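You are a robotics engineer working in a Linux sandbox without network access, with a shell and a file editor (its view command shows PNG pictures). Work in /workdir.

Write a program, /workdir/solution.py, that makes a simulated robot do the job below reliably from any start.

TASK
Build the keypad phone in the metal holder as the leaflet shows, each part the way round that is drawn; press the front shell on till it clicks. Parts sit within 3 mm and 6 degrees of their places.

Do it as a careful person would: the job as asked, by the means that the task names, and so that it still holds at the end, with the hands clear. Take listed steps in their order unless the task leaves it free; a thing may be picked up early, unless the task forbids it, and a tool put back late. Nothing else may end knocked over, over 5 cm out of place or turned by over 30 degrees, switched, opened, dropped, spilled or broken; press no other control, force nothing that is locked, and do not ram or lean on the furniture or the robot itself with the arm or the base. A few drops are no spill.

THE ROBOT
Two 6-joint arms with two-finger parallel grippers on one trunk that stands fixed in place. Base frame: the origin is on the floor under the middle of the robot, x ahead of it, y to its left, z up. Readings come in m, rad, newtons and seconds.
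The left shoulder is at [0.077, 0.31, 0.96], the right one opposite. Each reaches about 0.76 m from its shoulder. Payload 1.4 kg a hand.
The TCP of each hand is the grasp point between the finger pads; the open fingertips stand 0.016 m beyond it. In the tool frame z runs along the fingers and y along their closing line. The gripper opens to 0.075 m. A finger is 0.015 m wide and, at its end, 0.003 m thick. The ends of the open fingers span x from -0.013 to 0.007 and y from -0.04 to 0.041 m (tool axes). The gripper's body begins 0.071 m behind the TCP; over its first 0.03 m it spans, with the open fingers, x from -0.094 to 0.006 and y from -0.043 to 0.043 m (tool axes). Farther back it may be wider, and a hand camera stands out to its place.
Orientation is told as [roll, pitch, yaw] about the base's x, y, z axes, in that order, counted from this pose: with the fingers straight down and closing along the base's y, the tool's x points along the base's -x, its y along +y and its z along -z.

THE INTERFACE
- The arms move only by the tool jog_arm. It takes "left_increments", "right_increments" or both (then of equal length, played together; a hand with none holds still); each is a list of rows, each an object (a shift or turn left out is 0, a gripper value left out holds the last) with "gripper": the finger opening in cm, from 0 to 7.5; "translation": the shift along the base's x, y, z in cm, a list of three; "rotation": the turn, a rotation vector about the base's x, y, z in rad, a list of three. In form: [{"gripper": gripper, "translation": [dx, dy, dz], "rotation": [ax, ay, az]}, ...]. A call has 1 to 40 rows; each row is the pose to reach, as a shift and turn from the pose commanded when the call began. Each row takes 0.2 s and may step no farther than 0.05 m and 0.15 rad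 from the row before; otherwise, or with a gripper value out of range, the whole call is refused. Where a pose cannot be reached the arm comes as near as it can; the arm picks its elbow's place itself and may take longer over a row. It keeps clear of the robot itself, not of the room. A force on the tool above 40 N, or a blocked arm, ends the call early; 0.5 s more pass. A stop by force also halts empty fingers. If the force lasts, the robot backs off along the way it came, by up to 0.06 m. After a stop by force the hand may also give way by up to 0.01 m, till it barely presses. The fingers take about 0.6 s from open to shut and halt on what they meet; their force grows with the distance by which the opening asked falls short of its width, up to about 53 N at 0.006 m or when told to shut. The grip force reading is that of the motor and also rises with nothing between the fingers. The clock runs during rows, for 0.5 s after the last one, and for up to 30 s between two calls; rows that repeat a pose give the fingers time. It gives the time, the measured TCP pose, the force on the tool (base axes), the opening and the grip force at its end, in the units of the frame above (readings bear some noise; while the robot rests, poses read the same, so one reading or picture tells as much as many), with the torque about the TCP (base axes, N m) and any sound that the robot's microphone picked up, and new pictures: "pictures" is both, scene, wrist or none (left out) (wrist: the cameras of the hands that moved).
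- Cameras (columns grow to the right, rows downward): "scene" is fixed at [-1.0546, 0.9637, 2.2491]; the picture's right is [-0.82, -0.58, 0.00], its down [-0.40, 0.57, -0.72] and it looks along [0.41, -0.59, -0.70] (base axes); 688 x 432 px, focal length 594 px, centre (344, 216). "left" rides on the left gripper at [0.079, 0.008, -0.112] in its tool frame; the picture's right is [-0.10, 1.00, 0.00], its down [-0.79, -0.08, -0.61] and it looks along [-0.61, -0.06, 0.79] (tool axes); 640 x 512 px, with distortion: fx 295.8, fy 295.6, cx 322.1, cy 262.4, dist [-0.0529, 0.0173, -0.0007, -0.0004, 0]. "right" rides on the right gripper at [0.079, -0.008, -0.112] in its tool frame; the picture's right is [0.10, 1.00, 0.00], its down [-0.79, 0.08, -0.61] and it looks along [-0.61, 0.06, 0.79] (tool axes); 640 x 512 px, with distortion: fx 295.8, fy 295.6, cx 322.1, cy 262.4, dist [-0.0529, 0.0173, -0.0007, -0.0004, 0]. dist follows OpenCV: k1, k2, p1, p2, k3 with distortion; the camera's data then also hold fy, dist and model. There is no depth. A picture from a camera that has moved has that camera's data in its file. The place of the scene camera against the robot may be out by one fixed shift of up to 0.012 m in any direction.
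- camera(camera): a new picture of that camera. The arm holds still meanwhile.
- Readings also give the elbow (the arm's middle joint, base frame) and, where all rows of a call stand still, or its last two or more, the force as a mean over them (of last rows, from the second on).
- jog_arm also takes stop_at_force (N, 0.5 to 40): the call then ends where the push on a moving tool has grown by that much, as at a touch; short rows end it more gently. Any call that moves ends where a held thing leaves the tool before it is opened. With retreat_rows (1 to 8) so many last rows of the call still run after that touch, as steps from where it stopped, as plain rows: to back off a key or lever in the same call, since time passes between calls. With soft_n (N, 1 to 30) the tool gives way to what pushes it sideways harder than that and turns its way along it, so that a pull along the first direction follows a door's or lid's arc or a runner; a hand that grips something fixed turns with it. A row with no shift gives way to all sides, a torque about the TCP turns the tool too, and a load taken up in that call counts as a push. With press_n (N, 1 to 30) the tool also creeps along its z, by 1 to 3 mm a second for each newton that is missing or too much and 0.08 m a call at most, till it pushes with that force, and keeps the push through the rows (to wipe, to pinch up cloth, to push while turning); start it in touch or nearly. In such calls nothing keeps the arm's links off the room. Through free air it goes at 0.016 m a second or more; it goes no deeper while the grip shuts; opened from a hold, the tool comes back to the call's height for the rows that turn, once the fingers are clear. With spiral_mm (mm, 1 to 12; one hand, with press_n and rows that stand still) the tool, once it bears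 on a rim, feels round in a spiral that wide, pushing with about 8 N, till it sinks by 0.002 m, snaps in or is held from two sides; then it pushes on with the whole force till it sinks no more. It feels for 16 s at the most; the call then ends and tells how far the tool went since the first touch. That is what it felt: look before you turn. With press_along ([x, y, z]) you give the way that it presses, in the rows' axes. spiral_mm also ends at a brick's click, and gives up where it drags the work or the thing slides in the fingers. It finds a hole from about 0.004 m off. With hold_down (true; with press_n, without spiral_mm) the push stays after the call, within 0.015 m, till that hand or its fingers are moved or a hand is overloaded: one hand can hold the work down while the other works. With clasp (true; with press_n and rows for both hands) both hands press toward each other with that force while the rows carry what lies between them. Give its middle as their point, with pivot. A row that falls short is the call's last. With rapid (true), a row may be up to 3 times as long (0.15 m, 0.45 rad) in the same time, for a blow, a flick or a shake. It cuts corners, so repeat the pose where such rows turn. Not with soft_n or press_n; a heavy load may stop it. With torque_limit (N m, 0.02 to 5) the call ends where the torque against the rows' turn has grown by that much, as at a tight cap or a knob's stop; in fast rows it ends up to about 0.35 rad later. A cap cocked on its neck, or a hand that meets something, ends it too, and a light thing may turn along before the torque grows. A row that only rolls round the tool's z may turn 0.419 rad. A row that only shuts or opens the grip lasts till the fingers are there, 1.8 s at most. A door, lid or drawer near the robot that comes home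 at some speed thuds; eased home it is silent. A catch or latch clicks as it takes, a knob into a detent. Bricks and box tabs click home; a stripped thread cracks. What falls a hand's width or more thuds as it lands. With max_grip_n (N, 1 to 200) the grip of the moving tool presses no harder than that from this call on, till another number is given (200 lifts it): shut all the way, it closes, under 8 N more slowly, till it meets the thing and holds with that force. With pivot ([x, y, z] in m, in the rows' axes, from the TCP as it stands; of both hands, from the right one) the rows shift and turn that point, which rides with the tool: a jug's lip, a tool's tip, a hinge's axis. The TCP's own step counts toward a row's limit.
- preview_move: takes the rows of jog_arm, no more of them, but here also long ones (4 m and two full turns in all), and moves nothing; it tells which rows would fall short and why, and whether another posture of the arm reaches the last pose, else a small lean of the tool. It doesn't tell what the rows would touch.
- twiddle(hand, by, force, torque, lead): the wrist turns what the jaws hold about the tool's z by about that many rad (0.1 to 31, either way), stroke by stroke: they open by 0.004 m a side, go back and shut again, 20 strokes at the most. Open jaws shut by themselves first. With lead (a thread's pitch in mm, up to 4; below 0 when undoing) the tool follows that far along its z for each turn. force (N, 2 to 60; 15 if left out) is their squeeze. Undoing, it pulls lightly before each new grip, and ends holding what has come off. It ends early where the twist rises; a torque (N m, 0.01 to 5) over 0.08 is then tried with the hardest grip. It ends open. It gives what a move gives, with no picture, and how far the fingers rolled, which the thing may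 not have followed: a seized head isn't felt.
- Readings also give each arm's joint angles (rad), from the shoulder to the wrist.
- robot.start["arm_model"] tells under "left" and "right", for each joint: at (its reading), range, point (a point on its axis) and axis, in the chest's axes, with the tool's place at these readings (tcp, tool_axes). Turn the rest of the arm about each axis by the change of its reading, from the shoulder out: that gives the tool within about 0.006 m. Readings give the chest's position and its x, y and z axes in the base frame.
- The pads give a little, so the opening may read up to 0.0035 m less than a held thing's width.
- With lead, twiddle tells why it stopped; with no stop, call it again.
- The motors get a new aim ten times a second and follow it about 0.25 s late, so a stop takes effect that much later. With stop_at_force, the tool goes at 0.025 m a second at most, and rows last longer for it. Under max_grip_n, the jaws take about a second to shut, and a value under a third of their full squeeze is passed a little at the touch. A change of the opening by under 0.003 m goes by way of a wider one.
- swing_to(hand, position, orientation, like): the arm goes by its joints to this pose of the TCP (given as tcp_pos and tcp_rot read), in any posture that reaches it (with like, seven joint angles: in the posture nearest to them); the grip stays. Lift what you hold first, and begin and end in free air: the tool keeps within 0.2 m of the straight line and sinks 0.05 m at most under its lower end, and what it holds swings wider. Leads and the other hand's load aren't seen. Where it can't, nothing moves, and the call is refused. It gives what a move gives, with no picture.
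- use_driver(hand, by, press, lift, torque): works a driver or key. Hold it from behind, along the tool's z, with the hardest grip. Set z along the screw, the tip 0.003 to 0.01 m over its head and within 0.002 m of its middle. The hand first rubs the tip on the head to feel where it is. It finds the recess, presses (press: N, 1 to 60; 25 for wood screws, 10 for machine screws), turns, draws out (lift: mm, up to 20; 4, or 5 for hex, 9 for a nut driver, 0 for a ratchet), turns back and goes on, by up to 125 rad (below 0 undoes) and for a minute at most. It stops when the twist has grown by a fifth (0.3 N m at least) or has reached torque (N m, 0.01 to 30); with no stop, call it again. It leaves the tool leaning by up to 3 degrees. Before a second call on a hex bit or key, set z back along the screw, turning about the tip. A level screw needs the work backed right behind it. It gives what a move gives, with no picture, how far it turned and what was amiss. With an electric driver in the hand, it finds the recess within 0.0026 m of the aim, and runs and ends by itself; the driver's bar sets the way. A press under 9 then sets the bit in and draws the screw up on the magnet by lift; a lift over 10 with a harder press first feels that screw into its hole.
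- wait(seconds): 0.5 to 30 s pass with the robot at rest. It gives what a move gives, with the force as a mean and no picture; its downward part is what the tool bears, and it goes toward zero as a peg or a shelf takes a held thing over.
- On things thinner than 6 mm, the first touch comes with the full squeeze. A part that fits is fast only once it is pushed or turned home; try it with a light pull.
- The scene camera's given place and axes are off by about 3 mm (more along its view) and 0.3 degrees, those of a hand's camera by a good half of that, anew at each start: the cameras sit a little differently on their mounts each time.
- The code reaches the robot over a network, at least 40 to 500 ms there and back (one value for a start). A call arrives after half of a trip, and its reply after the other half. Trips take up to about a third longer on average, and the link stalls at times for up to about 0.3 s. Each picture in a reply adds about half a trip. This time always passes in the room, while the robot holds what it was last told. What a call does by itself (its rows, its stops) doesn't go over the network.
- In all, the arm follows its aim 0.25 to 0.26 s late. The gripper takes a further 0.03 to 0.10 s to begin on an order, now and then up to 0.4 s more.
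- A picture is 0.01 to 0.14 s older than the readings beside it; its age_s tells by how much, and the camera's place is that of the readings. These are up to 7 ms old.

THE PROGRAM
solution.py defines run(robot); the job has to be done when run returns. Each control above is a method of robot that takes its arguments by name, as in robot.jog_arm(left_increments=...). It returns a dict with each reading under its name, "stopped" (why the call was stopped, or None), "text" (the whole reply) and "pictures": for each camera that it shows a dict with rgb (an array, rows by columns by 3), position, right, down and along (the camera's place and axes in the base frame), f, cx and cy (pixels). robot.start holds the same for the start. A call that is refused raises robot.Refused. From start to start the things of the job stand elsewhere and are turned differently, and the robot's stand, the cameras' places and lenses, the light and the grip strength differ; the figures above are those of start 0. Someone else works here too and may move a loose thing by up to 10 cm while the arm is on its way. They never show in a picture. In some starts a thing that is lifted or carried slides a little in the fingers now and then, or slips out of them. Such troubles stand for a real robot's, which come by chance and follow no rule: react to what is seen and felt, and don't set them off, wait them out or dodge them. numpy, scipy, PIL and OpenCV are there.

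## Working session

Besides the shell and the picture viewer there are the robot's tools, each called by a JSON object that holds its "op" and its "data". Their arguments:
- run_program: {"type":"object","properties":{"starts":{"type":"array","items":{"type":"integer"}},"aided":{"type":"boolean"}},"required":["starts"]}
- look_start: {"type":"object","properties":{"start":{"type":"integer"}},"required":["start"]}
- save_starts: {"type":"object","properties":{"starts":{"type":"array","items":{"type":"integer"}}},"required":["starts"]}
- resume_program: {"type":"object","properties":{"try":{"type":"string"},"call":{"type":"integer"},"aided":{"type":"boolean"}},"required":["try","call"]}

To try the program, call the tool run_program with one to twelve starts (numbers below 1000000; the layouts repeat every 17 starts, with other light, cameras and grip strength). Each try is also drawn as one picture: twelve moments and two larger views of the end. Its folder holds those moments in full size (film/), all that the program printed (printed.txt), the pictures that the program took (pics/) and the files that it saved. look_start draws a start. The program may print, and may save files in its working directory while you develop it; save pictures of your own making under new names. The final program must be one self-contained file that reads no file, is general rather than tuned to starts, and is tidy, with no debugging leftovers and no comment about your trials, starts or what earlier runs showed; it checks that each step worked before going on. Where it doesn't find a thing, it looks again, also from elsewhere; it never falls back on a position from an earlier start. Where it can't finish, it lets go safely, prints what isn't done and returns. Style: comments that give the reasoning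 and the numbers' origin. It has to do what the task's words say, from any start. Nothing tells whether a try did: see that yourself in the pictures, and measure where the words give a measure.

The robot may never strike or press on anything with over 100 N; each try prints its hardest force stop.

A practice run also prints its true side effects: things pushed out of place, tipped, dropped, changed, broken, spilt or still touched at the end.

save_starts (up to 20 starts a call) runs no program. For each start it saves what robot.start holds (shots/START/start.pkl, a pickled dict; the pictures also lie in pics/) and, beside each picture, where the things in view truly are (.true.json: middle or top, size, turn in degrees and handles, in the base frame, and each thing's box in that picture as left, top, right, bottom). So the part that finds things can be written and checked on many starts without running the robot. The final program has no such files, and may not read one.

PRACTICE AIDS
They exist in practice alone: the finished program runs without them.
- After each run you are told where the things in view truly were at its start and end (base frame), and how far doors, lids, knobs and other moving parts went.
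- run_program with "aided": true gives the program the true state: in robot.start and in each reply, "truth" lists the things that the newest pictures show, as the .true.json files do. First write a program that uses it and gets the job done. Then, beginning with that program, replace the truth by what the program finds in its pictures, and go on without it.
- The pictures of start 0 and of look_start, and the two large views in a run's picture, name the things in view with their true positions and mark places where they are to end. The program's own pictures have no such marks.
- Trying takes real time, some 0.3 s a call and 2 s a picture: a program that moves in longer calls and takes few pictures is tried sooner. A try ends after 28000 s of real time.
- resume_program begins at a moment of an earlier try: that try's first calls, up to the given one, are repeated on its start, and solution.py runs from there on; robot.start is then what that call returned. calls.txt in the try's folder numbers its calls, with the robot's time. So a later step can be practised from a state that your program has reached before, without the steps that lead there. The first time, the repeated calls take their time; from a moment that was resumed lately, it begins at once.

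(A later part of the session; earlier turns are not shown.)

```bash
cd /workdir; cat src/a_geometry.py src/b_shapes.py
```

```text
"""Assemble the keypad phone in its holder.

The arms are read to a few millimetres and degrees, but the pockets leave 0.3 mm
of play and about 1 mm of chamfer. So every part is steered by sight: edge models
of all things are fitted to the hand cameras' pictures, one Kalman filter holds
the things' poses together with the arms' errors, and each approach is repeated
until the picture shows that it is right. Lengths are in mm, angles in rad.
"""
import contextlib
import functools
import itertools
import math

import cv2
import numpy as np
from scipy.spatial import ConvexHull
from scipy.spatial.transform import Rotation

inv = np.linalg.inv
norm = np.linalg.norm
DEGREE = math.pi / 180


class Failure(Exception):
    """A step could not be done."""


# --------------------------------------------------------------------------
# Poses are 4 x 4 matrices. A small change of one is a twist (shift, turn) in
# its own axes.
# --------------------------------------------------------------------------

def motion(change):
    pose = np.eye(4)
    pose[:3, :3] = cv2.Rodrigues(np.array(change[3:], float))[0]
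    pose[:3, 3] = change[:3]
    return pose


def twist(pose):
    return np.r_[pose[:3, 3], Rotation.from_matrix(pose[:3, :3]).as_rotvec()]


def flat(x=0.0, y=0.0, z=0.0, yaw=0.0):
    return motion([x, y, z, 0, 0, yaw])


def yaw_of(pose):
    return math.atan2(pose[1, 0], pose[0, 0])


def tilt_of(pose):
    return math.acos(min(1.0, pose[2, 2]))


def levelled(pose):
    return flat(*pose[:3, 3], yaw_of(pose))


def raised(pose, height):
    return flat(z=height) @ pose


def mapped(pose, points):
    return points @ pose[:3, :3].T + pose[:3, 3]


def adjoint(pose):
    """Takes twists from the axes of the pose into the axes it is given in."""
    turn = pose[:3, :3]
    return np.block([[turn, np.cross(pose[:3, 3], turn.T).T], [np.zeros((3, 3)), turn]])


def spread(across, up, tilt, yaw):
    """Covariance of a pose from standard deviations in mm and degrees."""
    return np.diag(np.r_[across, across, up, np.array([tilt, tilt, yaw]) * DEGREE] ** 2)


def rectangle(x, y, width, length, radius=0.0):
    """Outline with rounded corners, anticlockwise from the lower right."""
    points = []
    for k, (sx, sy) in enumerate(((1, -1), (1, 1), (-1, 1), (-1, -1))):
        for angle in (np.linspace(0, 90, 5 if radius else 1) + 90 * (k - 1)) * DEGREE:
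            points.append((x + sx * (width / 2 - radius) + radius * math.cos(angle),
                           y + sy * (length / 2 - radius) + radius * math.sin(angle)))
    return np.array(points)


def circle(x, y, radius, sides):
    """Polygon whose sides touch the circle."""
    angles = np.arange(sides) * 2 * math.pi / sides
    return [x, y] + radius / math.cos(math.pi / sides) * np.c_[np.cos(angles), np.sin(angles)]


def convex(points):
    """A convex solid, as rows (normal, offset) that are negative inside."""
    return np.unique(ConvexHull(points).equations.round(6), axis=0)


def prism(outline, bottom, top):
    return convex([(*point, z) for point in outline for z in (bottom, top)])


def hidden(solids, eye, points, margin):
    """Which points lie behind one of the solids, grown by the margin."""
    result = np.zeros(len(points), bool)
    for solid in solids:
        closing = (points - eye) @ solid[:, :3].T
        closing[closing == 0] = 1e-9
        crossing = (margin - solid[:, 3] - solid[:, :3] @ eye) / closing
        enters = np.where(closing < 0, crossing, 0).max(1)
        leaves = np.where(closing > 0, crossing, 1).min(1)
        result |= enters < np.minimum(leaves, 1)
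    return result


# --------------------------------------------------------------------------
# The things. Sizes were measured in close pictures from many sides. Each has
# its origin in the middle of its underside, with y toward the phone's top.
# --------------------------------------------------------------------------

TABLE = 740.0            # heights in the base frame: the bench,
MAT = TABLE + 4          # the grey mats on it,
PLATE = TABLE + 10       # the holder's plate
STAND = MAT + 8          # and the narrow stands that the parts lie on

# An edge is known by the mix of log(R, G, B) that is greater on its inner side.
# Logarithms make this independent of brightness and colour cast.
CUES = {
    'red': (1, -1, 0), 'green': (-1, 1, 0), 'blue': (-1, 0, 1), 'yellow': (.5, .5, -1),
    'light': (.33, .33, .33), 'dark': (-.33, -.33, -.33), 'metal': (-1, -.5, 1.5),
    'mat': (-1, -.6, .8), 'navy': (-1, -.4, .7), 'lit red': (2, 0, 0), 'shaded red': (-2, 0, 0),
}
# Where a side wall faces the camera its foot is the edge that shows; where it
# faces away, its top. Printed marks show from everywhere.
MARK, TOP, FOOT = range(3)


class Shape:
    """Points along a thing's edges, and the solids that it fills."""

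    def __init__(self, width, length, height, turns=1, pitch=2.0, tint=None):
        self.size = np.array([width, length, height])
        self.is_small = tint is not None
        self.tint = tint         # of a small part's top around its mark: log(R / G) and log(G / B)
        self.turns = turns       # how many ways round it looks the same
        self.pitch = pitch
        self.rows, self.groups, self.solids, self.screens = [], [], [], []

    def line(self, start, end, outward, cue, kind, group):
        start, way = np.array(start, float), np.subtract(end, start)
        length = norm(way)
        if group not in self.groups:
            self.groups.append(group)
        count = max(1, round((length - 1) / self.pitch))
        inset = min(0.7, length / 2)         # corners are blurred
        for along in inset + (length - 2 * inset) * (np.arange(count) + 0.5) / count:
            self.rows.append(np.r_[start + way * along / length, way / length, outward,
                                   CUES[cue], kind, self.groups.index(group)])

    def ring(self, outline, z, cue, kind, group, hole=False, skip=None):
        for k, (a, b) in enumerate(zip(outline, np.roll(outline, -1, 0))):
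            if k != skip:
                outward = np.array([b[1] - a[1], a[0] - b[0], 0]) / norm(b - a)
                self.line((*a, z), (*b, z), -outward if hole else outward, cue, kind, group)

    def block(self, outline, bottom, top, cue, foot=True):
        self.ring(outline, top, cue, TOP, 'outline')
        if foot:
            self.ring(outline, bottom, cue, FOOT, 'outline')
        self.solids.append(prism(outline, bottom, top))

    def finish(self):
        rows = np.array(self.rows)
        self.points, self.tangents, self.outward, self.cues = np.split(rows[:, :12], 4, axis=1)
        self.kind, self.group = rows[:, 12:].T.astype(int)
        self.corners = np.c_[rectangle(0, 0, *self.size[:2]), np.zeros(4)]
        return self

    def facing(self, eye):
        """Which edge points the thing itself lets an eye see."""
        rays = eye - self.points
        front = (rays * self.outward).sum(1) > 0
        shown = (self.kind == MARK) | (front == (self.kind == FOOT))
        steep = rays[:, 2] > 0.2 * norm(rays, axis=1)
        return shown & steep & ~hidden(self.screens, eye, self.points, -0.25)


QUADRANTS = list(itertools.product((-1, 1), repeat=2))


def holder_shape():
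    shape = Shape(86, 158, 4)        # its origin lies in the top of the plate
    shape.block(rectangle(0, 0, 85.9, 158.1, 5), -10, 0, 'metal', foot=False)
    shape.ring(rectangle(0, -73.15, 52, 6), 0, 'yellow', MARK, 'strip')
    for sx, sy in QUADRANTS:
        shape.ring(circle(sx * 37.05, sy * 73.1, 3.5, 12), 0.3, 'dark', MARK, 'screws')
        shape.solids.append(prism(rectangle(sx * 28, sy * 56, 3, 14), 0, 4))
        shape.solids.append(prism(rectangle(sx * 18, sy * 63, 19, 3), 0, 4))
    return shape.finish()


def mat_shape(length, stands):
    """A mat with its stands (x, y, width, length); its y points away from the robot."""
    shape = Shape(170, length, 4, turns=2, pitch=6.0)
    for s in (-1, 1):
        x, y = s * 85, s * length / 2
        shape.line((x, 6 - length / 2, 3.75), (x, length / 2 - 6, 3.75), (s, 0, 0), 'mat', TOP, 'sides')
        shape.line((-79, y, 3.75), (79, y, 3.75), (0, s, 0), 'mat', TOP, 'ends')
    shape.solids = [prism(rectangle(0, 0, 170, length), 0, 3.75)]
    shape.solids += [prism(rectangle(*stand), 3.75, STAND - TABLE) for stand in stands]
    return shape.finish()


def rear_shape():
    shape = Shape(52, 122, 3.5)      # height of the rim; the corner posts stand higher
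    for s in (-1, 1):
        for z, kind, side, end in ((3.5, TOP, 46, 13), (0, FOOT, 56, 21)):
            shape.line((s * 26.15, -side, z), (s * 26.15, side, z), (s, 0, 0), 'red', kind, 'outline')
            shape.line((-end, s * 61.1, z), (end, s * 61.1, z), (0, s, 0), 'red', kind, 'outline')
        shape.line((s * 22.6, -46, 3.5), (s * 22.6, 46, 3.5), (-s, 0, 0), 'lit red', MARK, 'rim')
        shape.line((-13, s * 57.75, 3.5), (13, s * 57.75, 3.5), (0, -s, 0), 'lit red', MARK, 'rim')
    for pocket in ((0, 14.1, 24.6, 13.6), (-9.5, 32.1, 12.6, 12.6), (9.5, 32.1, 12.6, 12.6),
                   (0, 48.15, 16.6, 8.6)):
        shape.ring(rectangle(*pocket), 1.2, 'shaded red', FOOT, 'pockets', hole=True)
    shape.screens = [prism(rectangle(sx * 20, sy * 54, 10, 13), 3.5, 12) for sx, sy in QUADRANTS]
    shape.solids = shape.screens + [prism(rectangle(0, 0, 52, 122), 0, 3.7)]
    return shape.finish()


def front_shape():
    shape = Shape(52, 122, 12.8)
    shape.block(rectangle(0, 0, 51.9, 121.9, 4), 0, 12.8, 'red')
    shape.ring(rectangle(0, 22.15, 31.9, 34.8), 12.8, 'red', TOP, 'screen window', hole=True)
    shape.ring(rectangle(0, -29.1, 34.3, 44.2), 12.8, 'red', TOP, 'key window', hole=True)
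    shape.ring(rectangle(0, 49.45, 12.1, 1.9), 12.8, 'red', MARK, 'slot', hole=True)
    return shape.finish()


def board_shape():
    shape = Shape(40.7, 110.6, 1.25)
    for z, kind in ((1.25, TOP), (0, FOOT)):     # the stretches that are free of guides
        for s in (-1, 1):
            for a, b in ((-42, -17), (8, 31)):
                shape.line((s * 20.35, a, z), (s * 20.35, b, z), (s, 0, 0), 'green', kind, 'outline')
            shape.line((s * 11, 55.3, z), (s * 19, 55.3, z), (0, 1, 0), 'green', kind, 'outline')
        shape.line((-7, -55.3, z), (7, -55.3, z), (0, -1, 0), 'green', kind, 'outline')
    shape.ring(rectangle(0, 21.1, 26.2, 30.25), 1.25, 'green', MARK, 'outline', hole=True)     # the shield
    for column, row in itertools.product((-1, 0, 1), range(6)):
        shape.ring(circle(10.9 * column, -9.36 - 7.51 * row, 2.2, 6), 1.25, 'red', MARK, 'dots')
    shape.solids = [prism(rectangle(0, 0, 40.7, 110.6), 0, 1.25),
                    prism(rectangle(0, 49.5, 16, 9), 1.25, 2.8)]
    return shape.finish()


def battery_shape():
    shape = Shape(36, 52, 6.7)
    shape.ring(rectangle(0, -2.7, 36.15, 47), 6.7, 'blue', TOP, 'outline', skip=1)
    shape.ring(rectangle(0, 0, 36.15, 52.4), 0, 'blue', FOOT, 'outline')
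    shape.line((-18, 20.8, 6.7), (18, 20.8, 6.7), (0, 1, 0), 'blue', MARK, 'strip')
    shape.ring(rectangle(0, 23.5, 36.15, 5.4), 6.7, 'light', MARK, 'strip', skip=3)
    for x in (4.03, 9.06, 14.09):
        shape.ring(rectangle(x, 23.6, 3.2, 3.5), 6.7, 'yellow', MARK, 'strip')
    shape.solids = [prism(rectangle(0, 0, 36, 52), 0, 6.7)]
    return shape.finish()


def display_shape():
    shape = Shape(34.7, 43, 4.5)
    shape.block(rectangle(0, 0, 34.7, 43), 0, 4.5, 'light', foot=False)
    shape.ring(rectangle(0, 2.45, 32, 35.5), 4.5, 'dark', MARK, 'screen')
    shape.ring(rectangle(0, -19.13, 22.1, 4.75), 4.5, 'yellow', MARK, 'flex')
    return shape.finish()


def keypad_shape():
    shape = Shape(36, 46, 4.2)       # height of the base; the keys stand on it
    shape.block(rectangle(0, 0, 36.05, 46.15, 2), 0, 4.2, 'light')
    for column, row in itertools.product((-1, 0, 1), range(4)):
        shape.ring(rectangle(10.93 * column, 7.52 * row - 18, 9.95, 6.4), 7.2, 'light', TOP, 'keys')
    shape.ring(rectangle(-10.55, 14.25, 10.85, 12.7), 7.2, 'green', MARK, 'green key')
    shape.ring(rectangle(10.55, 14.25, 10.85, 12.7), 7.2, 'red', MARK, 'red key')
    shape.screens = [prism(rectangle(0, -0.45, 31.8, 41.5), 4.2, 7.2)]
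    shape.solids += shape.screens
    return shape.finish()


def small_shape(size, radius, turns, tint, cue, marks, mark_cue):
    """Its edges are rounded, so its outline lies 0.2 mm within its size."""
    shape = Shape(*size, turns=turns, pitch=1.2, tint=tint)
    outline = rectangle(0, 0, size[0] - 0.4, size[1] - 0.4, radius)
    shape.ring(outline, size[2] - 0.2, cue, MARK, 'outline')     # it shows against a wall too
    shape.ring(outline, 0.2, cue, FOOT, 'outline')
    shape.solids = [prism(outline, 0.2, size[2] - 0.2)]
    for outline in marks:
        shape.ring(outline, size[2] + 0.1, mark_cue, MARK, 'mark')
    return shape.finish()


def speaker_shape():
    return small_shape((24, 13, 6.8), 2.5, 2, (0.05, 0.05), 'dark', [rectangle(0, 0, 18.7, 8.3, 4)], 'light')


def torch_shape():
    lamps = [rectangle(x, 0, 4.95, 4.95) for x in (-4, 4)]
    return small_shape((16.2, 8.3, 6.7), 0, 2, (0.1, 0.15), 'light', lamps, 'yellow')


def lens_shape():
    return small_shape((12, 12, 6.8), 0, 4, (0.4, 0.5), 'yellow', [rectangle(0, 0, 7.05, 7.05)], 'dark')


def motor_shape():
    shape = Shape(12, 12, 6.8, turns=4, tint=(0.05, 0.05))       # its side is a mirror and shows no edge
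    shape.ring(circle(0, 0, 5.7, 24), 6.6, 'light', MARK, 'outline')
    shape.ring(circle(0, 0, 3.5, 20), 6.9, 'navy', MARK, 'mark')
    shape.solids = [prism(circle(0, 0, 6, 12), 0, 6.8)]
    return shape.finish()


def earpiece_shape():
    return small_shape((14, 7, 4.8), 0, 2, (0.2, 0.6), 'yellow', [rectangle(0, 0, 9, 3.05)], 'dark')


# A finger is a blade. Its edge on the camera's side runs along the tool's z to
# this corner; its flat end is 13 mm wide and 2.7 mm thick, and from there it
# widens by 0.7 and thickens by 0.16 mm for each mm (fitted to its silhouette).
# It touches a floor 1.3 mm sooner than the silhouette says.
FINGERTIP = np.array([7.0, 0.0, 17.3])
FINGER_POINTS = np.array([(x, y, FINGERTIP[2] - back) for back in (0, 2, 4, 7, 11, 16, 24, 34)
                          for x in np.linspace(7, -6 - 0.7 * back, 8)
                          for y in (0, 2.7 + 0.16 * back)])


def fingers_shape(opening):
    shape = Shape(13, opening, 0, pitch=1.5)
    tip, back = (7, 0, 16), (7, 2.68, 16)
    bend, root, heel = (7.6, 7.12, -11.66), (8.13, 12.05, -25), (-6, 0, 16)
    for s in (-1, 1):
        for a, b, outward in ((tip, back, (0, 0, 1)), (back, bend, (0, s, 0)),
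                              (bend, root, (0, s, 0)), (tip, heel, (0, -s, 0))):
            ends = [(x, s * (opening / 2 + y), z) for x, y, z in (a, b)]
            shape.line(*ends, outward, 'dark', MARK, 'outline')
    return shape.finish()


def gripper_solids(opening):
    """What the fingers and their body hide from the hand's camera."""
    blade = [(7, 0, 16), (-6, 0, 16), (7, 3, 16), (-6, 3, 16)]
    blade += [(x, y, -71) for x in (9, -72) for y in (0, 27)]
    solids = [convex([(x, s * (opening / 2 + y), z) for x, y, z in blade]) for s in (-1, 1)]
    return solids + [convex(list(itertools.product((8, -100), (-62, 62), (-62, -110))))]
```

```bash
cd /workdir; cat src/c_vision.py
```

```text
# --------------------------------------------------------------------------
# Pictures: finding shapes and fitting them.
# --------------------------------------------------------------------------

WORK_AREA = (170, 720, -340, 380)    # x and y between which things are sought


def sample(image, pixels):
    grid = pixels.reshape(len(pixels), -1, 2).astype(np.float32)
    values = cv2.remap(image, grid[..., 0], grid[..., 1], cv2.INTER_LINEAR,
                       borderMode=cv2.BORDER_REPLICATE)
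    return values.reshape(*pixels.shape[:-1], -1)


def contrast(change, shape, which, lenient):
    """How well changes of log colour, inward across edges, agree with their cues.

    In the fingers' shadow a light thing may be darker than its ground, so
    with lenient any change counts at an outline, though for less.
    """
    agreement = (change * shape.cues[which][:, None]).sum(2)
    if not (lenient or shape.is_small):
        return agreement
    return np.maximum(agreement, 0.35 * norm(change, axis=2) * (shape.group[which] == 0)[:, None])


class Fit:
    """A shape's pose in the camera's axes, and what the edges say about it."""

    def __init__(self, pose, shape, shown, found, weights, pull, cost):
        self.pose = pose
        self.shown, self.found = shown, found    # indices of edge points
        self.weights, self.pull = weights, pull  # normal equations of a twist from the pose
        self.cost = cost                         # squared sigmas from the expected pose
        self.share = len(found) / len(shown)
        totals = np.bincount(shape.group[shown], minlength=len(shape.groups))
        hits = np.bincount(shape.group[found], minlength=len(shape.groups))
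        self.shares = {name: hit / total for name, hit, total in zip(shape.groups, hits, totals)
                       if total >= 4}
        self.merit = len(found) - 0.5 * len(shown) - 0.25 * cost


class Picture:
    def __init__(self, data):
        self.rgb = data['rgb'].astype(np.float32)
        self.log = np.log(self.rgb + 20)         # the 20 keeps noise in the dark small
        self.focal = np.array([data['f'], data.get('fy', data['f'])])
        self.centre = np.array([data['cx'], data['cy']])
        self.distortion = data.get('dist', np.zeros(5))
        self.limit = np.array(self.rgb.shape[1::-1])
        self.slopes = {}

    def project(self, points):
        k1, k2, p1, p2, k3 = self.distortion
        depth = np.maximum(points[..., 2], 1.0)
        x, y = np.clip(points[..., 0] / depth, -2, 2), np.clip(points[..., 1] / depth, -2, 2)
        r = x * x + y * y
        return self.centre + self.focal * np.stack(
            [x * k + 2 * p1 * x * y + p2 * (r + 2 * x * x),
             y * k + 2 * p2 * x * y + p1 * (r + 2 * y * y)], -1)

    def covers(self, points):
        pixels = self.project(points)
        return ((pixels > 6) & (pixels < self.limit - 7)).all(-1) & (points[..., 2] > 30)

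    def edges(self, shape, pose, which):
        """Pixels of edge points, their outward normals, and pixels moved per twist."""
        points = shape.points[which]
        pixels = self.project(mapped(pose, points))
        rate = np.stack([self.project(mapped(pose, points + 0.01 * axis)) - pixels
                         for axis in np.eye(3)], -1) / 0.01
        normals = (rate @ shape.tangents[which][..., None])[:, ::-1, 0] * [1, -1]
        normals /= norm(normals, axis=1, keepdims=True)
        outward = (rate @ shape.outward[which][..., None])[..., 0]
        normals *= np.where((normals * outward).sum(1, keepdims=True) < 0, -1, 1)
        return pixels, normals, np.concatenate([rate, np.cross(points[:, None], rate)], -1)

    def match(self, shape, pose, which, reach, lenient):
        """Seeks each edge along its normal, up to reach pixels away."""
        pixels, normals, _ = self.edges(shape, pose, which)
        offsets = np.arange(-reach - 2.5, reach + 2.6, 0.5)
        line = pixels[:, None] + offsets[:, None] * normals[:, None]
        beside = normals[:, None, ::-1] * [1, -1]
        profile = sum(sample(self.rgb, line + k * beside) for k in (-1, 0, 1)) / 3
        logs = np.log(profile + 20)
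        drop, offsets = contrast(logs[:, 3:-7] - logs[:, 7:-3], shape, which, lenient), offsets[5:-5]
        nearness = np.exp(-0.5 * (offsets / (0.9 * reach)) ** 2)
        best = (np.minimum(drop, 0.5 + 0.2 * drop) * nearness).argmax(1)
        rows = np.arange(len(best))
        strength = drop[rows, best]
        # The cue picks the edge; its exact place is the steepest change of the
        # plain colours, since logarithms would pull it to the darker side.
        window = profile[rows[:, None], best[:, None] + np.arange(11)]
        difference = window[:, 1:3].mean(1) - window[:, 8:10].mean(1)
        level = (window * difference[:, None]).sum(2)
        slope = level[:, :-2] - level[:, 2:]
        peak = slope[:, 2:7].argmax(1) + 2
        a, b, c = (slope[rows, peak + k] for k in (-1, 0, 1))
        fraction = np.clip(0.5 * (a - c) / np.minimum(a - 2 * b + c, -1e-6), -1, 1)
        targets = pixels + normals * (offsets[best] + 0.5 * (peak - 4 + fraction))[:, None]
        good = (strength > 0.07) & (b >= a) & (b >= c)      # grain gives about 0.02
        return which[good], targets[good], np.minimum(1, strength[good] / 0.25)

    def slope(self, blur):
        if blur not in self.slopes:
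            smooth = cv2.GaussianBlur(self.log, (0, 0), blur)
            self.slopes[blur] = [cv2.Sobel(smooth, cv2.CV_32F, *order) * blur / 8
                                 for order in ((1, 0), (0, 1))]
        return self.slopes[blur]

    def scan(self, shape, pose, which, doubt, lenient):
        """Tries a grid of poses within three sigmas; gives the best few and the grid's step."""
        which = which[::max(1, len(which) // 70)]
        pixels, normals, rate = self.edges(shape, pose, which)
        root = np.linalg.cholesky(doubt)
        effect = (normals[:, None] @ rate)[:, 0] @ root / math.sqrt(len(which))
        _, sizes, axes = np.linalg.svd(effect, full_matrices=False)
        step = 1.0
        while np.prod(2 * np.floor(3 * sizes / step) + 1) > 6000:
            step *= 1.15
        steps = [np.arange(-n, n + 1) for n in np.floor(3 * sizes / step)]
        grid = np.stack(np.meshgrid(*steps), -1).reshape(-1, len(sizes))
        sigmas = grid * step / np.maximum(sizes, 1e-9)
        near = norm(sigmas, axis=1) < 4
        grid, sigmas = grid[near], sigmas[near]
        twists = sigmas @ axes @ root.T
        moved = pixels[:, None] + (rate @ twists.T).transpose(0, 2, 1)
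        slopes = self.slope(1 if step < 2.2 else 2 if step < 4.5 else 4)
        change = -sum(sample(slopes[k], moved) * normals[:, k, None, None] for k in (0, 1))
        score = np.tanh(contrast(change, shape, which, lenient) / 0.05).mean(0) - 0.004 * (sigmas ** 2).sum(1)
        poses = []
        while len(poses) < 3 and score.max() > -1:
            best = score.argmax()
            poses.append(pose @ motion(twists[best]))
            score[norm(grid - grid[best], axis=1) < 2.5] = -2
        return poses, step

    def refine(self, shape, pose, expected, doubt, visible, reach, lenient):
        """Robust least squares on the edges, held by the expected pose."""
        stiffness = inv(doubt)
        for reach in [r for r in (9, 6, 4, 3) if r <= reach] + [2, 1.5]:
            shown = visible(pose)
            if len(shown) < 8:
                return None
            which, targets, strength = self.match(shape, pose, shown, reach, lenient)
            if len(which) < 6:
                return None
            for last in (False, False, True):
                pixels, normals, rate = self.edges(shape, pose, which)
                errors = ((targets - pixels) * normals).sum(1)
                # Blur and shading make a group of edges look too wide or too
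                # narrow as a whole, by some 0.25 px: one more unknown each.
                rows = np.c_[(normals[:, None] @ rate)[:, 0],
                             shape.group[which][:, None] == np.arange(len(shape.groups))]
                trust = strength / (1 + (errors / max(0.45, reach / 3.5)) ** 2) ** 1.5 / 0.4 ** 2
                matrix, vector = rows.T @ (rows * trust[:, None]), rows.T @ (trust * errors)
                coupling = matrix[:6, 6:] @ inv(matrix[6:, 6:] + np.eye(len(shape.groups)) / 0.25 ** 2)
                weights = matrix[:6, :6] - coupling @ matrix[6:, :6]
                pull = vector[:6] - coupling @ vector[6:]
                away = twist(inv(expected) @ pose)
                if not last:
                    pose = pose @ motion(np.linalg.solve(weights + stiffness, pull - stiffness @ away))
        found = which[np.abs(errors) < 0.75]
        return Fit(pose, shape, shown, found, weights, pull, away @ stiffness @ away)

    def fit(self, shape, expected, doubt, visible, scope=None, lenient=False):
        """The best fit near the expected pose, or None. Scope narrows the first scan."""
        shown = visible(expected)
        if len(shown) < 8:
            return None
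        starts, step = self.scan(shape, expected, shown, doubt if scope is None else scope, lenient)
        best = None
        for start in starts:
            fit = self.refine(shape, start, expected, doubt, visible, 1.5 * step + 1.5, lenient)
            if fit and (best is None or fit.merit > best.merit):
                best = fit
            if best and best.share > 0.8:
                break
        return best

    def proposals(self, shape, camera, height, blocked):
        """Level poses at which the shape's top matches the picture, seen from above."""
        radius = norm(shape.size[:2]) / 2
        cell = float(np.clip(radius / 22, 1.0, 6.0))
        span = 1.3 * (camera[2, 3] - height) + 80         # farther out the view is too slanting
        xs, ys = (np.arange(max(WORK_AREA[2 * k], camera[k, 3] - span),
                            min(WORK_AREA[2 * k + 1], camera[k, 3] + span), cell) for k in (0, 1))
        if min(len(xs), len(ys)) < 8:
            return []
        plane = np.stack([*np.meshgrid(xs, ys), np.full((len(ys), len(xs)), height + shape.size[2])], -1)
        points = mapped(inv(camera), plane)
        pixels = self.project(points)
        free = self.covers(points) & (sample(blocked, pixels)[..., 0] < 0.5)
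        plan = sample(cv2.GaussianBlur(self.log, (0, 0), 0.5 * cell), pixels)
        half = int(radius / cell) + 2

        @functools.cache
        def field(cue):
            """Direction in which the cue falls, fading out where it hardly does."""
            level = cv2.GaussianBlur((plan @ cue).astype(np.float32), (0, 0), 0.7)
            slope = np.stack([cv2.Sobel(level, cv2.CV_32F, *order) / 8 for order in ((1, 0), (0, 1))])
            return -slope * free / np.sqrt((slope ** 2).sum(0) + 0.04 ** 2)

        @functools.cache
        def agreement(cue, sixteenth, lenient):
            def squared(cue, angle):
                cosine = field(cue)[0] * math.cos(angle) + field(cue)[1] * math.sin(angle)
                return cosine * np.abs(cosine)
            angle = sixteenth * math.pi / 8
            value = squared(cue, angle)
            if lenient:      # an edge of either sign counts, and one that runs across counts against
                value = 0.4 * value + 0.3 * sum(np.abs(squared(other, angle)) - np.abs(squared(other, angle + math.pi / 2))
                                                for other in (CUES['light'], CUES['red']))
            return np.pad(value, half).astype(np.float32)

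        top = np.flatnonzero(shape.kind != FOOT)
        top = top[np.linspace(0, len(top) - 1, min(len(top), 110)).astype(int)]
        # Steps of yaw that move the corners by two cells.
        yaws = np.linspace(0, math.tau / shape.turns,
                           math.ceil(math.pi * radius / cell / shape.turns), endpoint=False)
        best, best_yaw = np.full(free.shape, -1.0), np.zeros(free.shape)
        for yaw in yaws:
            spots = np.round(mapped(flat(yaw=yaw), shape.points[top]) / cell + half).astype(int)
            angles = np.arctan2(shape.outward[top, 1], shape.outward[top, 0]) + yaw
            score = np.zeros(free.shape, np.float32)
            for (column, row, _), cue, angle, group in zip(spots, shape.cues[top], angles, shape.group[top]):
                values = agreement(tuple(cue), round(angle * 8 / math.pi) % 16, shape.is_small and group == 0)
                score += values[row:row + len(ys), column:column + len(xs)]
            score /= len(top)
            best_yaw[score > best] = yaw
            best = np.maximum(best, score)
        poses = []
        # A large thing may be half covered, and any long edge matches a part of it.
        while len(poses) < 4 + min(radius, 90) / 5 and best.max() > 0.08:
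            row, column = np.unravel_index(best.argmax(), best.shape)
            poses.append(flat(xs[column], ys[row], height, best_yaw[row, column]))
            cv2.circle(best, (int(column), int(row)), 4, -1, -1)
        return poses
```

```bash
cd /workdir; cat src/d_arm.py
```

```text
# --------------------------------------------------------------------------
# One Kalman filter for all poses and for the arms' errors.
# --------------------------------------------------------------------------

class Estimate:
    """A pose or a list of numbers, and its slot in the filter."""

    def __init__(self, value, slot):
        self.value, self.slot = value, slot

    def nudge(self, change):
        self.value = self.value @ motion(change) if self.value.ndim == 2 else self.value + change


class Filter:
    def __init__(self):
        self.covariance = np.zeros((0, 0))
        self.estimates = []

    def add(self, value, covariance):
        size = len(self.covariance)
        estimate = Estimate(value, slice(size, size + len(covariance)))
        self.covariance = np.pad(self.covariance, (0, len(covariance)))
        self.loosen(estimate, covariance)
        self.estimates.append(estimate)
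        return estimate

    def rows(self, estimate, block=np.eye(6)):
        rows = np.zeros((len(block), len(self.covariance)))
        rows[:, estimate.slot] = block
        return rows

    def doubt(self, rows):
        return rows @ self.covariance @ rows.T

    def loosen(self, estimate, covariance):
        self.covariance[estimate.slot, estimate.slot] += covariance

    def recast(self, estimate, value, rows):
        """Gives the estimate a new value whose error follows from the old errors by rows."""
        estimate.value = value
        self.covariance[estimate.slot] = rows @ self.covariance
        self.covariance[:, estimate.slot] = self.covariance @ rows.T

    def reset(self, estimate, value, covariance):
        self.recast(estimate, value, 0 * self.rows(estimate))
        self.loosen(estimate, covariance)

    def update(self, predict, measured, weights, pull):
        """Takes in normal equations for a twist from a measured pose.

        predict() gives that pose as the estimates have it, and its rows.
        """
        total = np.zeros(len(self.covariance))
        for _ in range(3):
            pose, rows = predict()
            gain = self.covariance @ rows.T @ inv(np.eye(6) + weights @ self.doubt(rows))
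            change = gain @ (pull + weights @ (twist(inv(pose) @ measured) + rows @ total)) - total
            total += change
            for estimate in self.estimates:
                estimate.nudge(change[estimate.slot])
        self.covariance -= gain @ weights @ rows @ self.covariance
        self.covariance = (self.covariance + self.covariance.T) / 2


# --------------------------------------------------------------------------
# The arms.
# --------------------------------------------------------------------------

FINGERS_DOWN = np.diag([-1.0, 1.0, -1.0, 1.0])
TRANSIT = 812.0          # TCP height at which a held part clears all things by 15 mm
# Friction holds a joint until its command is this far off (rad, from moving each
# joint to and fro). It lands to some 0.6 mm only if it always comes from the same
# side, so every move ends with a glide down, in which each joint first backs off
# by twice its dead band and its backlash.
DEAD_BAND = np.array([0.0025, 0.009, 0.002, 0.005, 0.004, 0.0035])
BACK_OFF = np.array([0.014, 0.026, 0.010, 0.015, 0.014, 0.012])
GLIDE = 15.0             # as commanded; the dead bands take about half of it
EASING = (1, 0.72, 0.5, 0.32, 0.19, 0.1, 0.04, 0.01, 0)
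# The readings are off by joint offsets, by bending under the arm's weight and by
# offsets of the shoulder and of the tool, which has most of the 2 to 6 degrees.
ARM_ERRORS = np.diag([0.012] * 9 + [4] * 3 + [0.006] * 3 + [5] * 3 + [0.05] * 3) ** 2
# What the smooth error model leaves unexplained: a part that changes over some
# 60 mm of way, and the backlash, which is new after every move.
WARP = spread(0.8, 0.8, 0.2, 0.2)
WOBBLE = spread(0.4, 0.35, 0.07, 0.07)


class Stopped(Failure):
    """A move was not made, or ended early."""


class Chain:
    """Kinematics from the robot's own arm model."""

    def __init__(self, start, side):
        model, moving = start['arm_model'][side], [0, 1, 3, 4, 5, 6]
        chest = np.array(start['chest position'])
        self.mirror = 1 if side == 'right' else -1
        self.at, self.limits, self.axes = (np.array(model[key])[moving] for key in ('at', 'range', 'axis'))
        self.axes /= norm(self.axes, axis=1, keepdims=True)
        self.points = 1000 * (np.array(model['point'])[moving] + chest)
        self.tool = flat(*1000 * (model['tcp'] + chest))
        self.tool[:3, :3] = Rotation.from_matrix(np.transpose(model['tool_axes'])).as_matrix()
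        self.wrist = mapped(inv(self.tool), self.points[3])
        self.span = norm(np.diff(self.points[1:4], axis=0), axis=1).sum()

    def forward(self, joints):
        """The tool's pose, and its twist for a turn of each joint."""
        pose, points, axes = np.eye(4), [], []
        for point, axis, angle in zip(self.points, self.axes, joints - self.at):
            points.append(mapped(pose, point))
            axes.append(pose[:3, :3] @ axis)
            turn = motion(np.r_[0, 0, 0, axis * angle])
            turn[:3, 3] = point - turn[:3, :3] @ point
            pose = pose @ turn
        pose = pose @ self.tool
        shifts = np.cross(axes, pose[:3, 3] - np.array(points))
        return pose, np.hstack([shifts @ pose[:3, :3], np.array(axes) @ pose[:3, :3]]).T

    def heading(self, pose):
        """Bearing of the arm, and the hand's yaw counted on from it without a jump."""
        outward = mapped(pose, self.wrist) - self.points[0]
        bearing = math.atan2(outward[1], outward[0])
        return bearing, bearing + math.remainder(math.atan2(-pose[0, 1], pose[1, 1]) - bearing, math.tau)

    def inverse(self, pose):
        """Joint angles for a pose with the fingers downward; None if it is out of reach."""
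        bearing, yaw = self.heading(pose)
        if abs(yaw - bearing) > 2.3 or norm(mapped(pose, self.wrist) - self.points[1]) > self.span + 45:
            return None
        joints = np.array([self.mirror * bearing, 0.6, 1.4, 0.9, 1.57, self.mirror * (bearing - yaw)])
        for _ in range(16):
            reached, rates = self.forward(joints)
            error = twist(inv(reached) @ pose)
            if np.abs(error).max() < 1e-4:
                return joints
            step = np.linalg.solve(rates.T @ rates + 1e-7 * np.eye(6), rates.T @ error)
            joints += step * min(1, 0.5 / np.abs(step).max())
            if joints[2] < 0.03:
                break
        return None

    def slack(self, joints):
        """How far the nearest joint is from its limit."""
        if joints is None:
            return -1.0
        return min((joints - self.limits[:, 0]).min(), (self.limits[:, 1] - joints).min())


class Arm:
    def __init__(self, robot, side, kalman):
        self.robot, self.side, self.kalman = robot, side, kalman
        self.chain = Chain(robot.start, side)
        self.reading = self.read(robot.start)
        self.opening = 1000 * robot.start[side + '_grip_width']
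        self.command = self.reading
        self.sag = np.zeros(6)       # command less reading in the middle of the dead bands
        self.landings = 0
        self.reply = robot.start
        self.clicked = False         # whether a catch was heard during a move
        self.errors = kalman.add(np.zeros(len(ARM_ERRORS)), ARM_ERRORS)
        self.warp, self.wobble = kalman.add(np.zeros(6), WARP), kalman.add(np.zeros(6), WOBBLE)
        data = robot.start['pictures'][side]
        camera = flat(*1000 * np.array(data['position']))
        camera[:3, :3] = Rotation.from_matrix(np.c_[data['right'], data['down'], data['along']]).as_matrix()
        self.mount = kalman.add(inv(self.reading) @ camera, spread(2, 2, 0.2, 0.2))     # as the maker tells
        self.effects = self.error_effects(self.reading)

    def read(self, reply):
        pose = flat(*1000 * np.array(reply[self.side + '_tcp_pos']))
        pose[:3, :3] = Rotation.from_euler('xyz', reply[self.side + '_tcp_rot']).as_matrix()
        return pose @ FINGERS_DOWN

    def joints(self, pose):
        joints = self.chain.inverse(pose)
        if joints is None:
            raise Stopped(f'the {self.side} arm cannot reach')
        return joints

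    def error_effects(self, pose):
        """Twist of the tool for each of the arm's errors."""
        rates = self.chain.forward(self.joints(pose))[1]
        levers = (pose[:3, :3] @ rates[:3, 1:4])[2] / 400     # weight's lever about the pitch joints
        shoulder = adjoint(inv(pose) @ flat(*self.chain.points[0]))
        return np.hstack([rates, rates[:, 1:4] * levers, shoulder, np.eye(6)])

    def tool(self):
        """Where the tool truly is, and the filter's rows for that."""
        rows = self.kalman.rows
        pose = self.reading @ motion(self.effects @ self.errors.value + self.warp.value + self.wobble.value)
        return pose, rows(self.errors, self.effects) + rows(self.warp) + rows(self.wobble)

    def camera(self):
        pose, rows = self.tool()
        return pose @ self.mount.value, adjoint(inv(self.mount.value)) @ rows + self.kalman.rows(self.mount)

    def memory(self, pose):
        """The share of the warp that stays on the way to a reading."""
        way = twist(inv(self.reading) @ pose)
        return math.exp(-((norm(way[:3]) + 100 * norm(way[3:]) + 5) / 60) ** 2)

    def reading_for(self, goal):
        """What will be read when the tool truly is at the goal."""
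        pose = goal @ inv(motion(self.effects @ self.errors.value))
        error = self.error_effects(pose) @ self.errors.value + self.memory(pose) * self.warp.value
        return goal @ inv(motion(error))

    def row(self, pose):
        return {'translation': ((pose - self.command)[:3, 3] / 10).tolist(),
                'rotation': twist(pose @ inv(self.command))[3:].tolist()}

    def is_clear(self, goal):
        """Asks the robot whether the hand keeps clear of its body at and above a goal."""
        reading = self.reading_for(goal)
        path = self.line(self.command, raised(reading, 55), coarse=4)
        path.append(flat(-6, 0, -6) @ reading)       # commands lie that far from readings
        reply = self.robot.preview_move(**{self.side + '_increments': list(map(self.row, path))})
        return 'every row is in reach' in reply['text']

    def follow(self, path, opening=None, look=False, wobble=2.0, **options):
        """Sends a list of commanded poses, one a row. Wobble is a multiple of a landing's."""
        while path:
            # A call has 40 rows at most, and its rotation vectors must not flip at pi.
            rows = list(itertools.takewhile(lambda row: norm(row['rotation']) < 2.5, map(self.row, path[:40])))
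            if opening is not None:
                rows = [dict(row, gripper=float(np.clip(opening / 10, 0, 7.5))) for row in rows]
            end, path = path[len(rows) - 1], path[len(rows):]
            if look and not path:
                options['pictures'] = 'wrist'
            self.reply = self.robot.jog_arm(**{self.side + '_increments': rows}, **options)
            self.clicked |= 'snap' in self.reply['text'] or 'click' in self.reply['text']
            reading = self.read(self.reply)
            keep = self.memory(reading)
            self.kalman.recast(self.warp, keep * self.warp.value, keep * self.kalman.rows(self.warp))
            self.kalman.loosen(self.warp, (1 - keep ** 2) * WARP)
            if wobble:
                self.kalman.reset(self.wobble, np.zeros(6), wobble ** 2 * WOBBLE)
            self.reading, self.effects = reading, self.error_effects(reading)
            self.opening = 1000 * self.reply[self.side + '_grip_width']
            self.command = end
            if self.reply['stopped'] or 'out of reach' in self.reply['text']:
                self.command, self.landings = self.biased(reading, np.zeros(6)), 0
                raise Stopped(self.reply['stopped'] or f'the {self.side} arm fell short')

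    def biased(self, reading, sides):
        """The command that leaves the arm at a reading, its joints coming from these sides."""
        return self.chain.forward(self.joints(reading) + self.sag + sides * DEAD_BAND)[0]

    def sinking(self, pose):
        """Joint turns for each mm straight down."""
        rates = self.chain.forward(self.joints(pose))[1]
        return np.linalg.solve(rates, np.r_[-pose[2, :3], 0, 0, 0])

    def line(self, start, end, stride=26.0, coarse=1):
        """Rows from pose to pose that start and end softly and keep a held part level."""
        swing = self.chain.heading(end)[1] - self.chain.heading(start)[1]
        rest = twist(inv(start) @ flat(yaw=-swing) @ end)[3:]
        way = end[:3, 3] - start[:3, 3]
        # The fastest row is 1.5 times the mean, and must stay under 50 mm and 0.15 rad.
        count = math.ceil(max(norm(way) / stride, (abs(swing) + norm(rest)) / 0.09, 1) / coarse)
        path = []
        for k in np.arange(1, count + 1) / count:
            share = k * k * (3 - 2 * k)
            pose = flat(yaw=share * swing) @ start @ motion(np.r_[0, 0, 0, share * rest])
            pose[:3, 3] = start[:3, 3] + share * way
            path.append(pose)
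        return path

    def rise(self, height):
        """Rows straight up. The first takes up the dead bands, or the tool would swerve."""
        sinking = self.sinking(self.reading)
        start = self.biased(self.reading, -np.sign(sinking) * (np.abs(sinking) > 1e-4))
        first = min(height, 12.0)
        path = [start] + self.line(start, raised(start, first), 4)
        return path + (self.line(path[-1], raised(start, height)) if height > first else [])

    def go(self, goal, opening=None, look=True):
        """Brings the tool truly to the goal: by the transit height if it is far."""
        reading = self.reading_for(goal)
        sinking = self.sinking(reading)
        # The joints that going down does not move get fixed sides.
        sides = np.where(np.abs(sinking) > 1e-4, np.sign(sinking), [1, 1, 1, 1, -1, 1])
        joints = self.joints(reading) + self.sag + sides * DEAD_BAND
        aside = sides * np.maximum(0, BACK_OFF - GLIDE * np.abs(sinking))     # is made up early
        glide = [self.chain.forward(joints - share * GLIDE * sinking - share ** 2 * aside)[0] for share in EASING]
        way = reading - self.reading
        far = norm(way[:2, 3]) > 20 or norm(way[:3, :3]) > 0.35
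        lift = TRANSIT - self.reading[2, 3] if far else min(way[2, 3] + GLIDE / 2, 25)
        path = self.rise(lift) if lift > 1 else [self.command]
        if far:
            path += self.line(path[-1], raised(glide[0], max(0, TRANSIT - GLIDE / 2 - reading[2, 3])))
        self.follow(path + self.line(path[-1], glide[0]) + glide, opening, look, wobble=1)
        # How far the command was ahead tells the sag: a mean over the last few landings hereabouts.
        self.landings = min(3, 1 + self.landings * math.exp(-norm(way[:, 3]) / 40 - 3 * norm(way[:3, :3])))
        ahead = joints - self.joints(self.reading) - sides * DEAD_BAND
        sag = np.clip(ahead, -0.04, 0.04)
        self.sag += (sag - self.sag) / self.landings
        # More than that is no sag: the robot has shifted its command, as it does at a stop.
        self.command = self.chain.forward(joints - ahead + sag)[0]

    def sink(self, depth):
        """Goes on straight down after go(), with no joint turning back, and looks."""
        self.follow([raised(self.command, depth * (share - 1)) for share in EASING[1:]], look=True)

    def rub(self, shift):
        """Shifts the command while circling it, which frees a part that sticks on a chamfer."""
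        self.follow([flat(*shift * min(1, k / 6)) @ flat(yaw=k) @ flat(2.5 * math.sin(math.pi * k / 16))
                     @ flat(yaw=-k) @ self.command for k in range(1, 17)], look=True)

    def grip(self, opening, relief=1.0, **options):
        """Works the fingers. First a share of the push is taken off, or their shaking lets the arm creep."""
        rest = self.command @ motion(relief * twist(inv(self.command) @ self.biased(self.reading, np.zeros(6))))
        self.follow(self.line(self.command, rest, 3), wobble=0)
        self.follow([rest] * 2, opening, wobble=0, **options)
```

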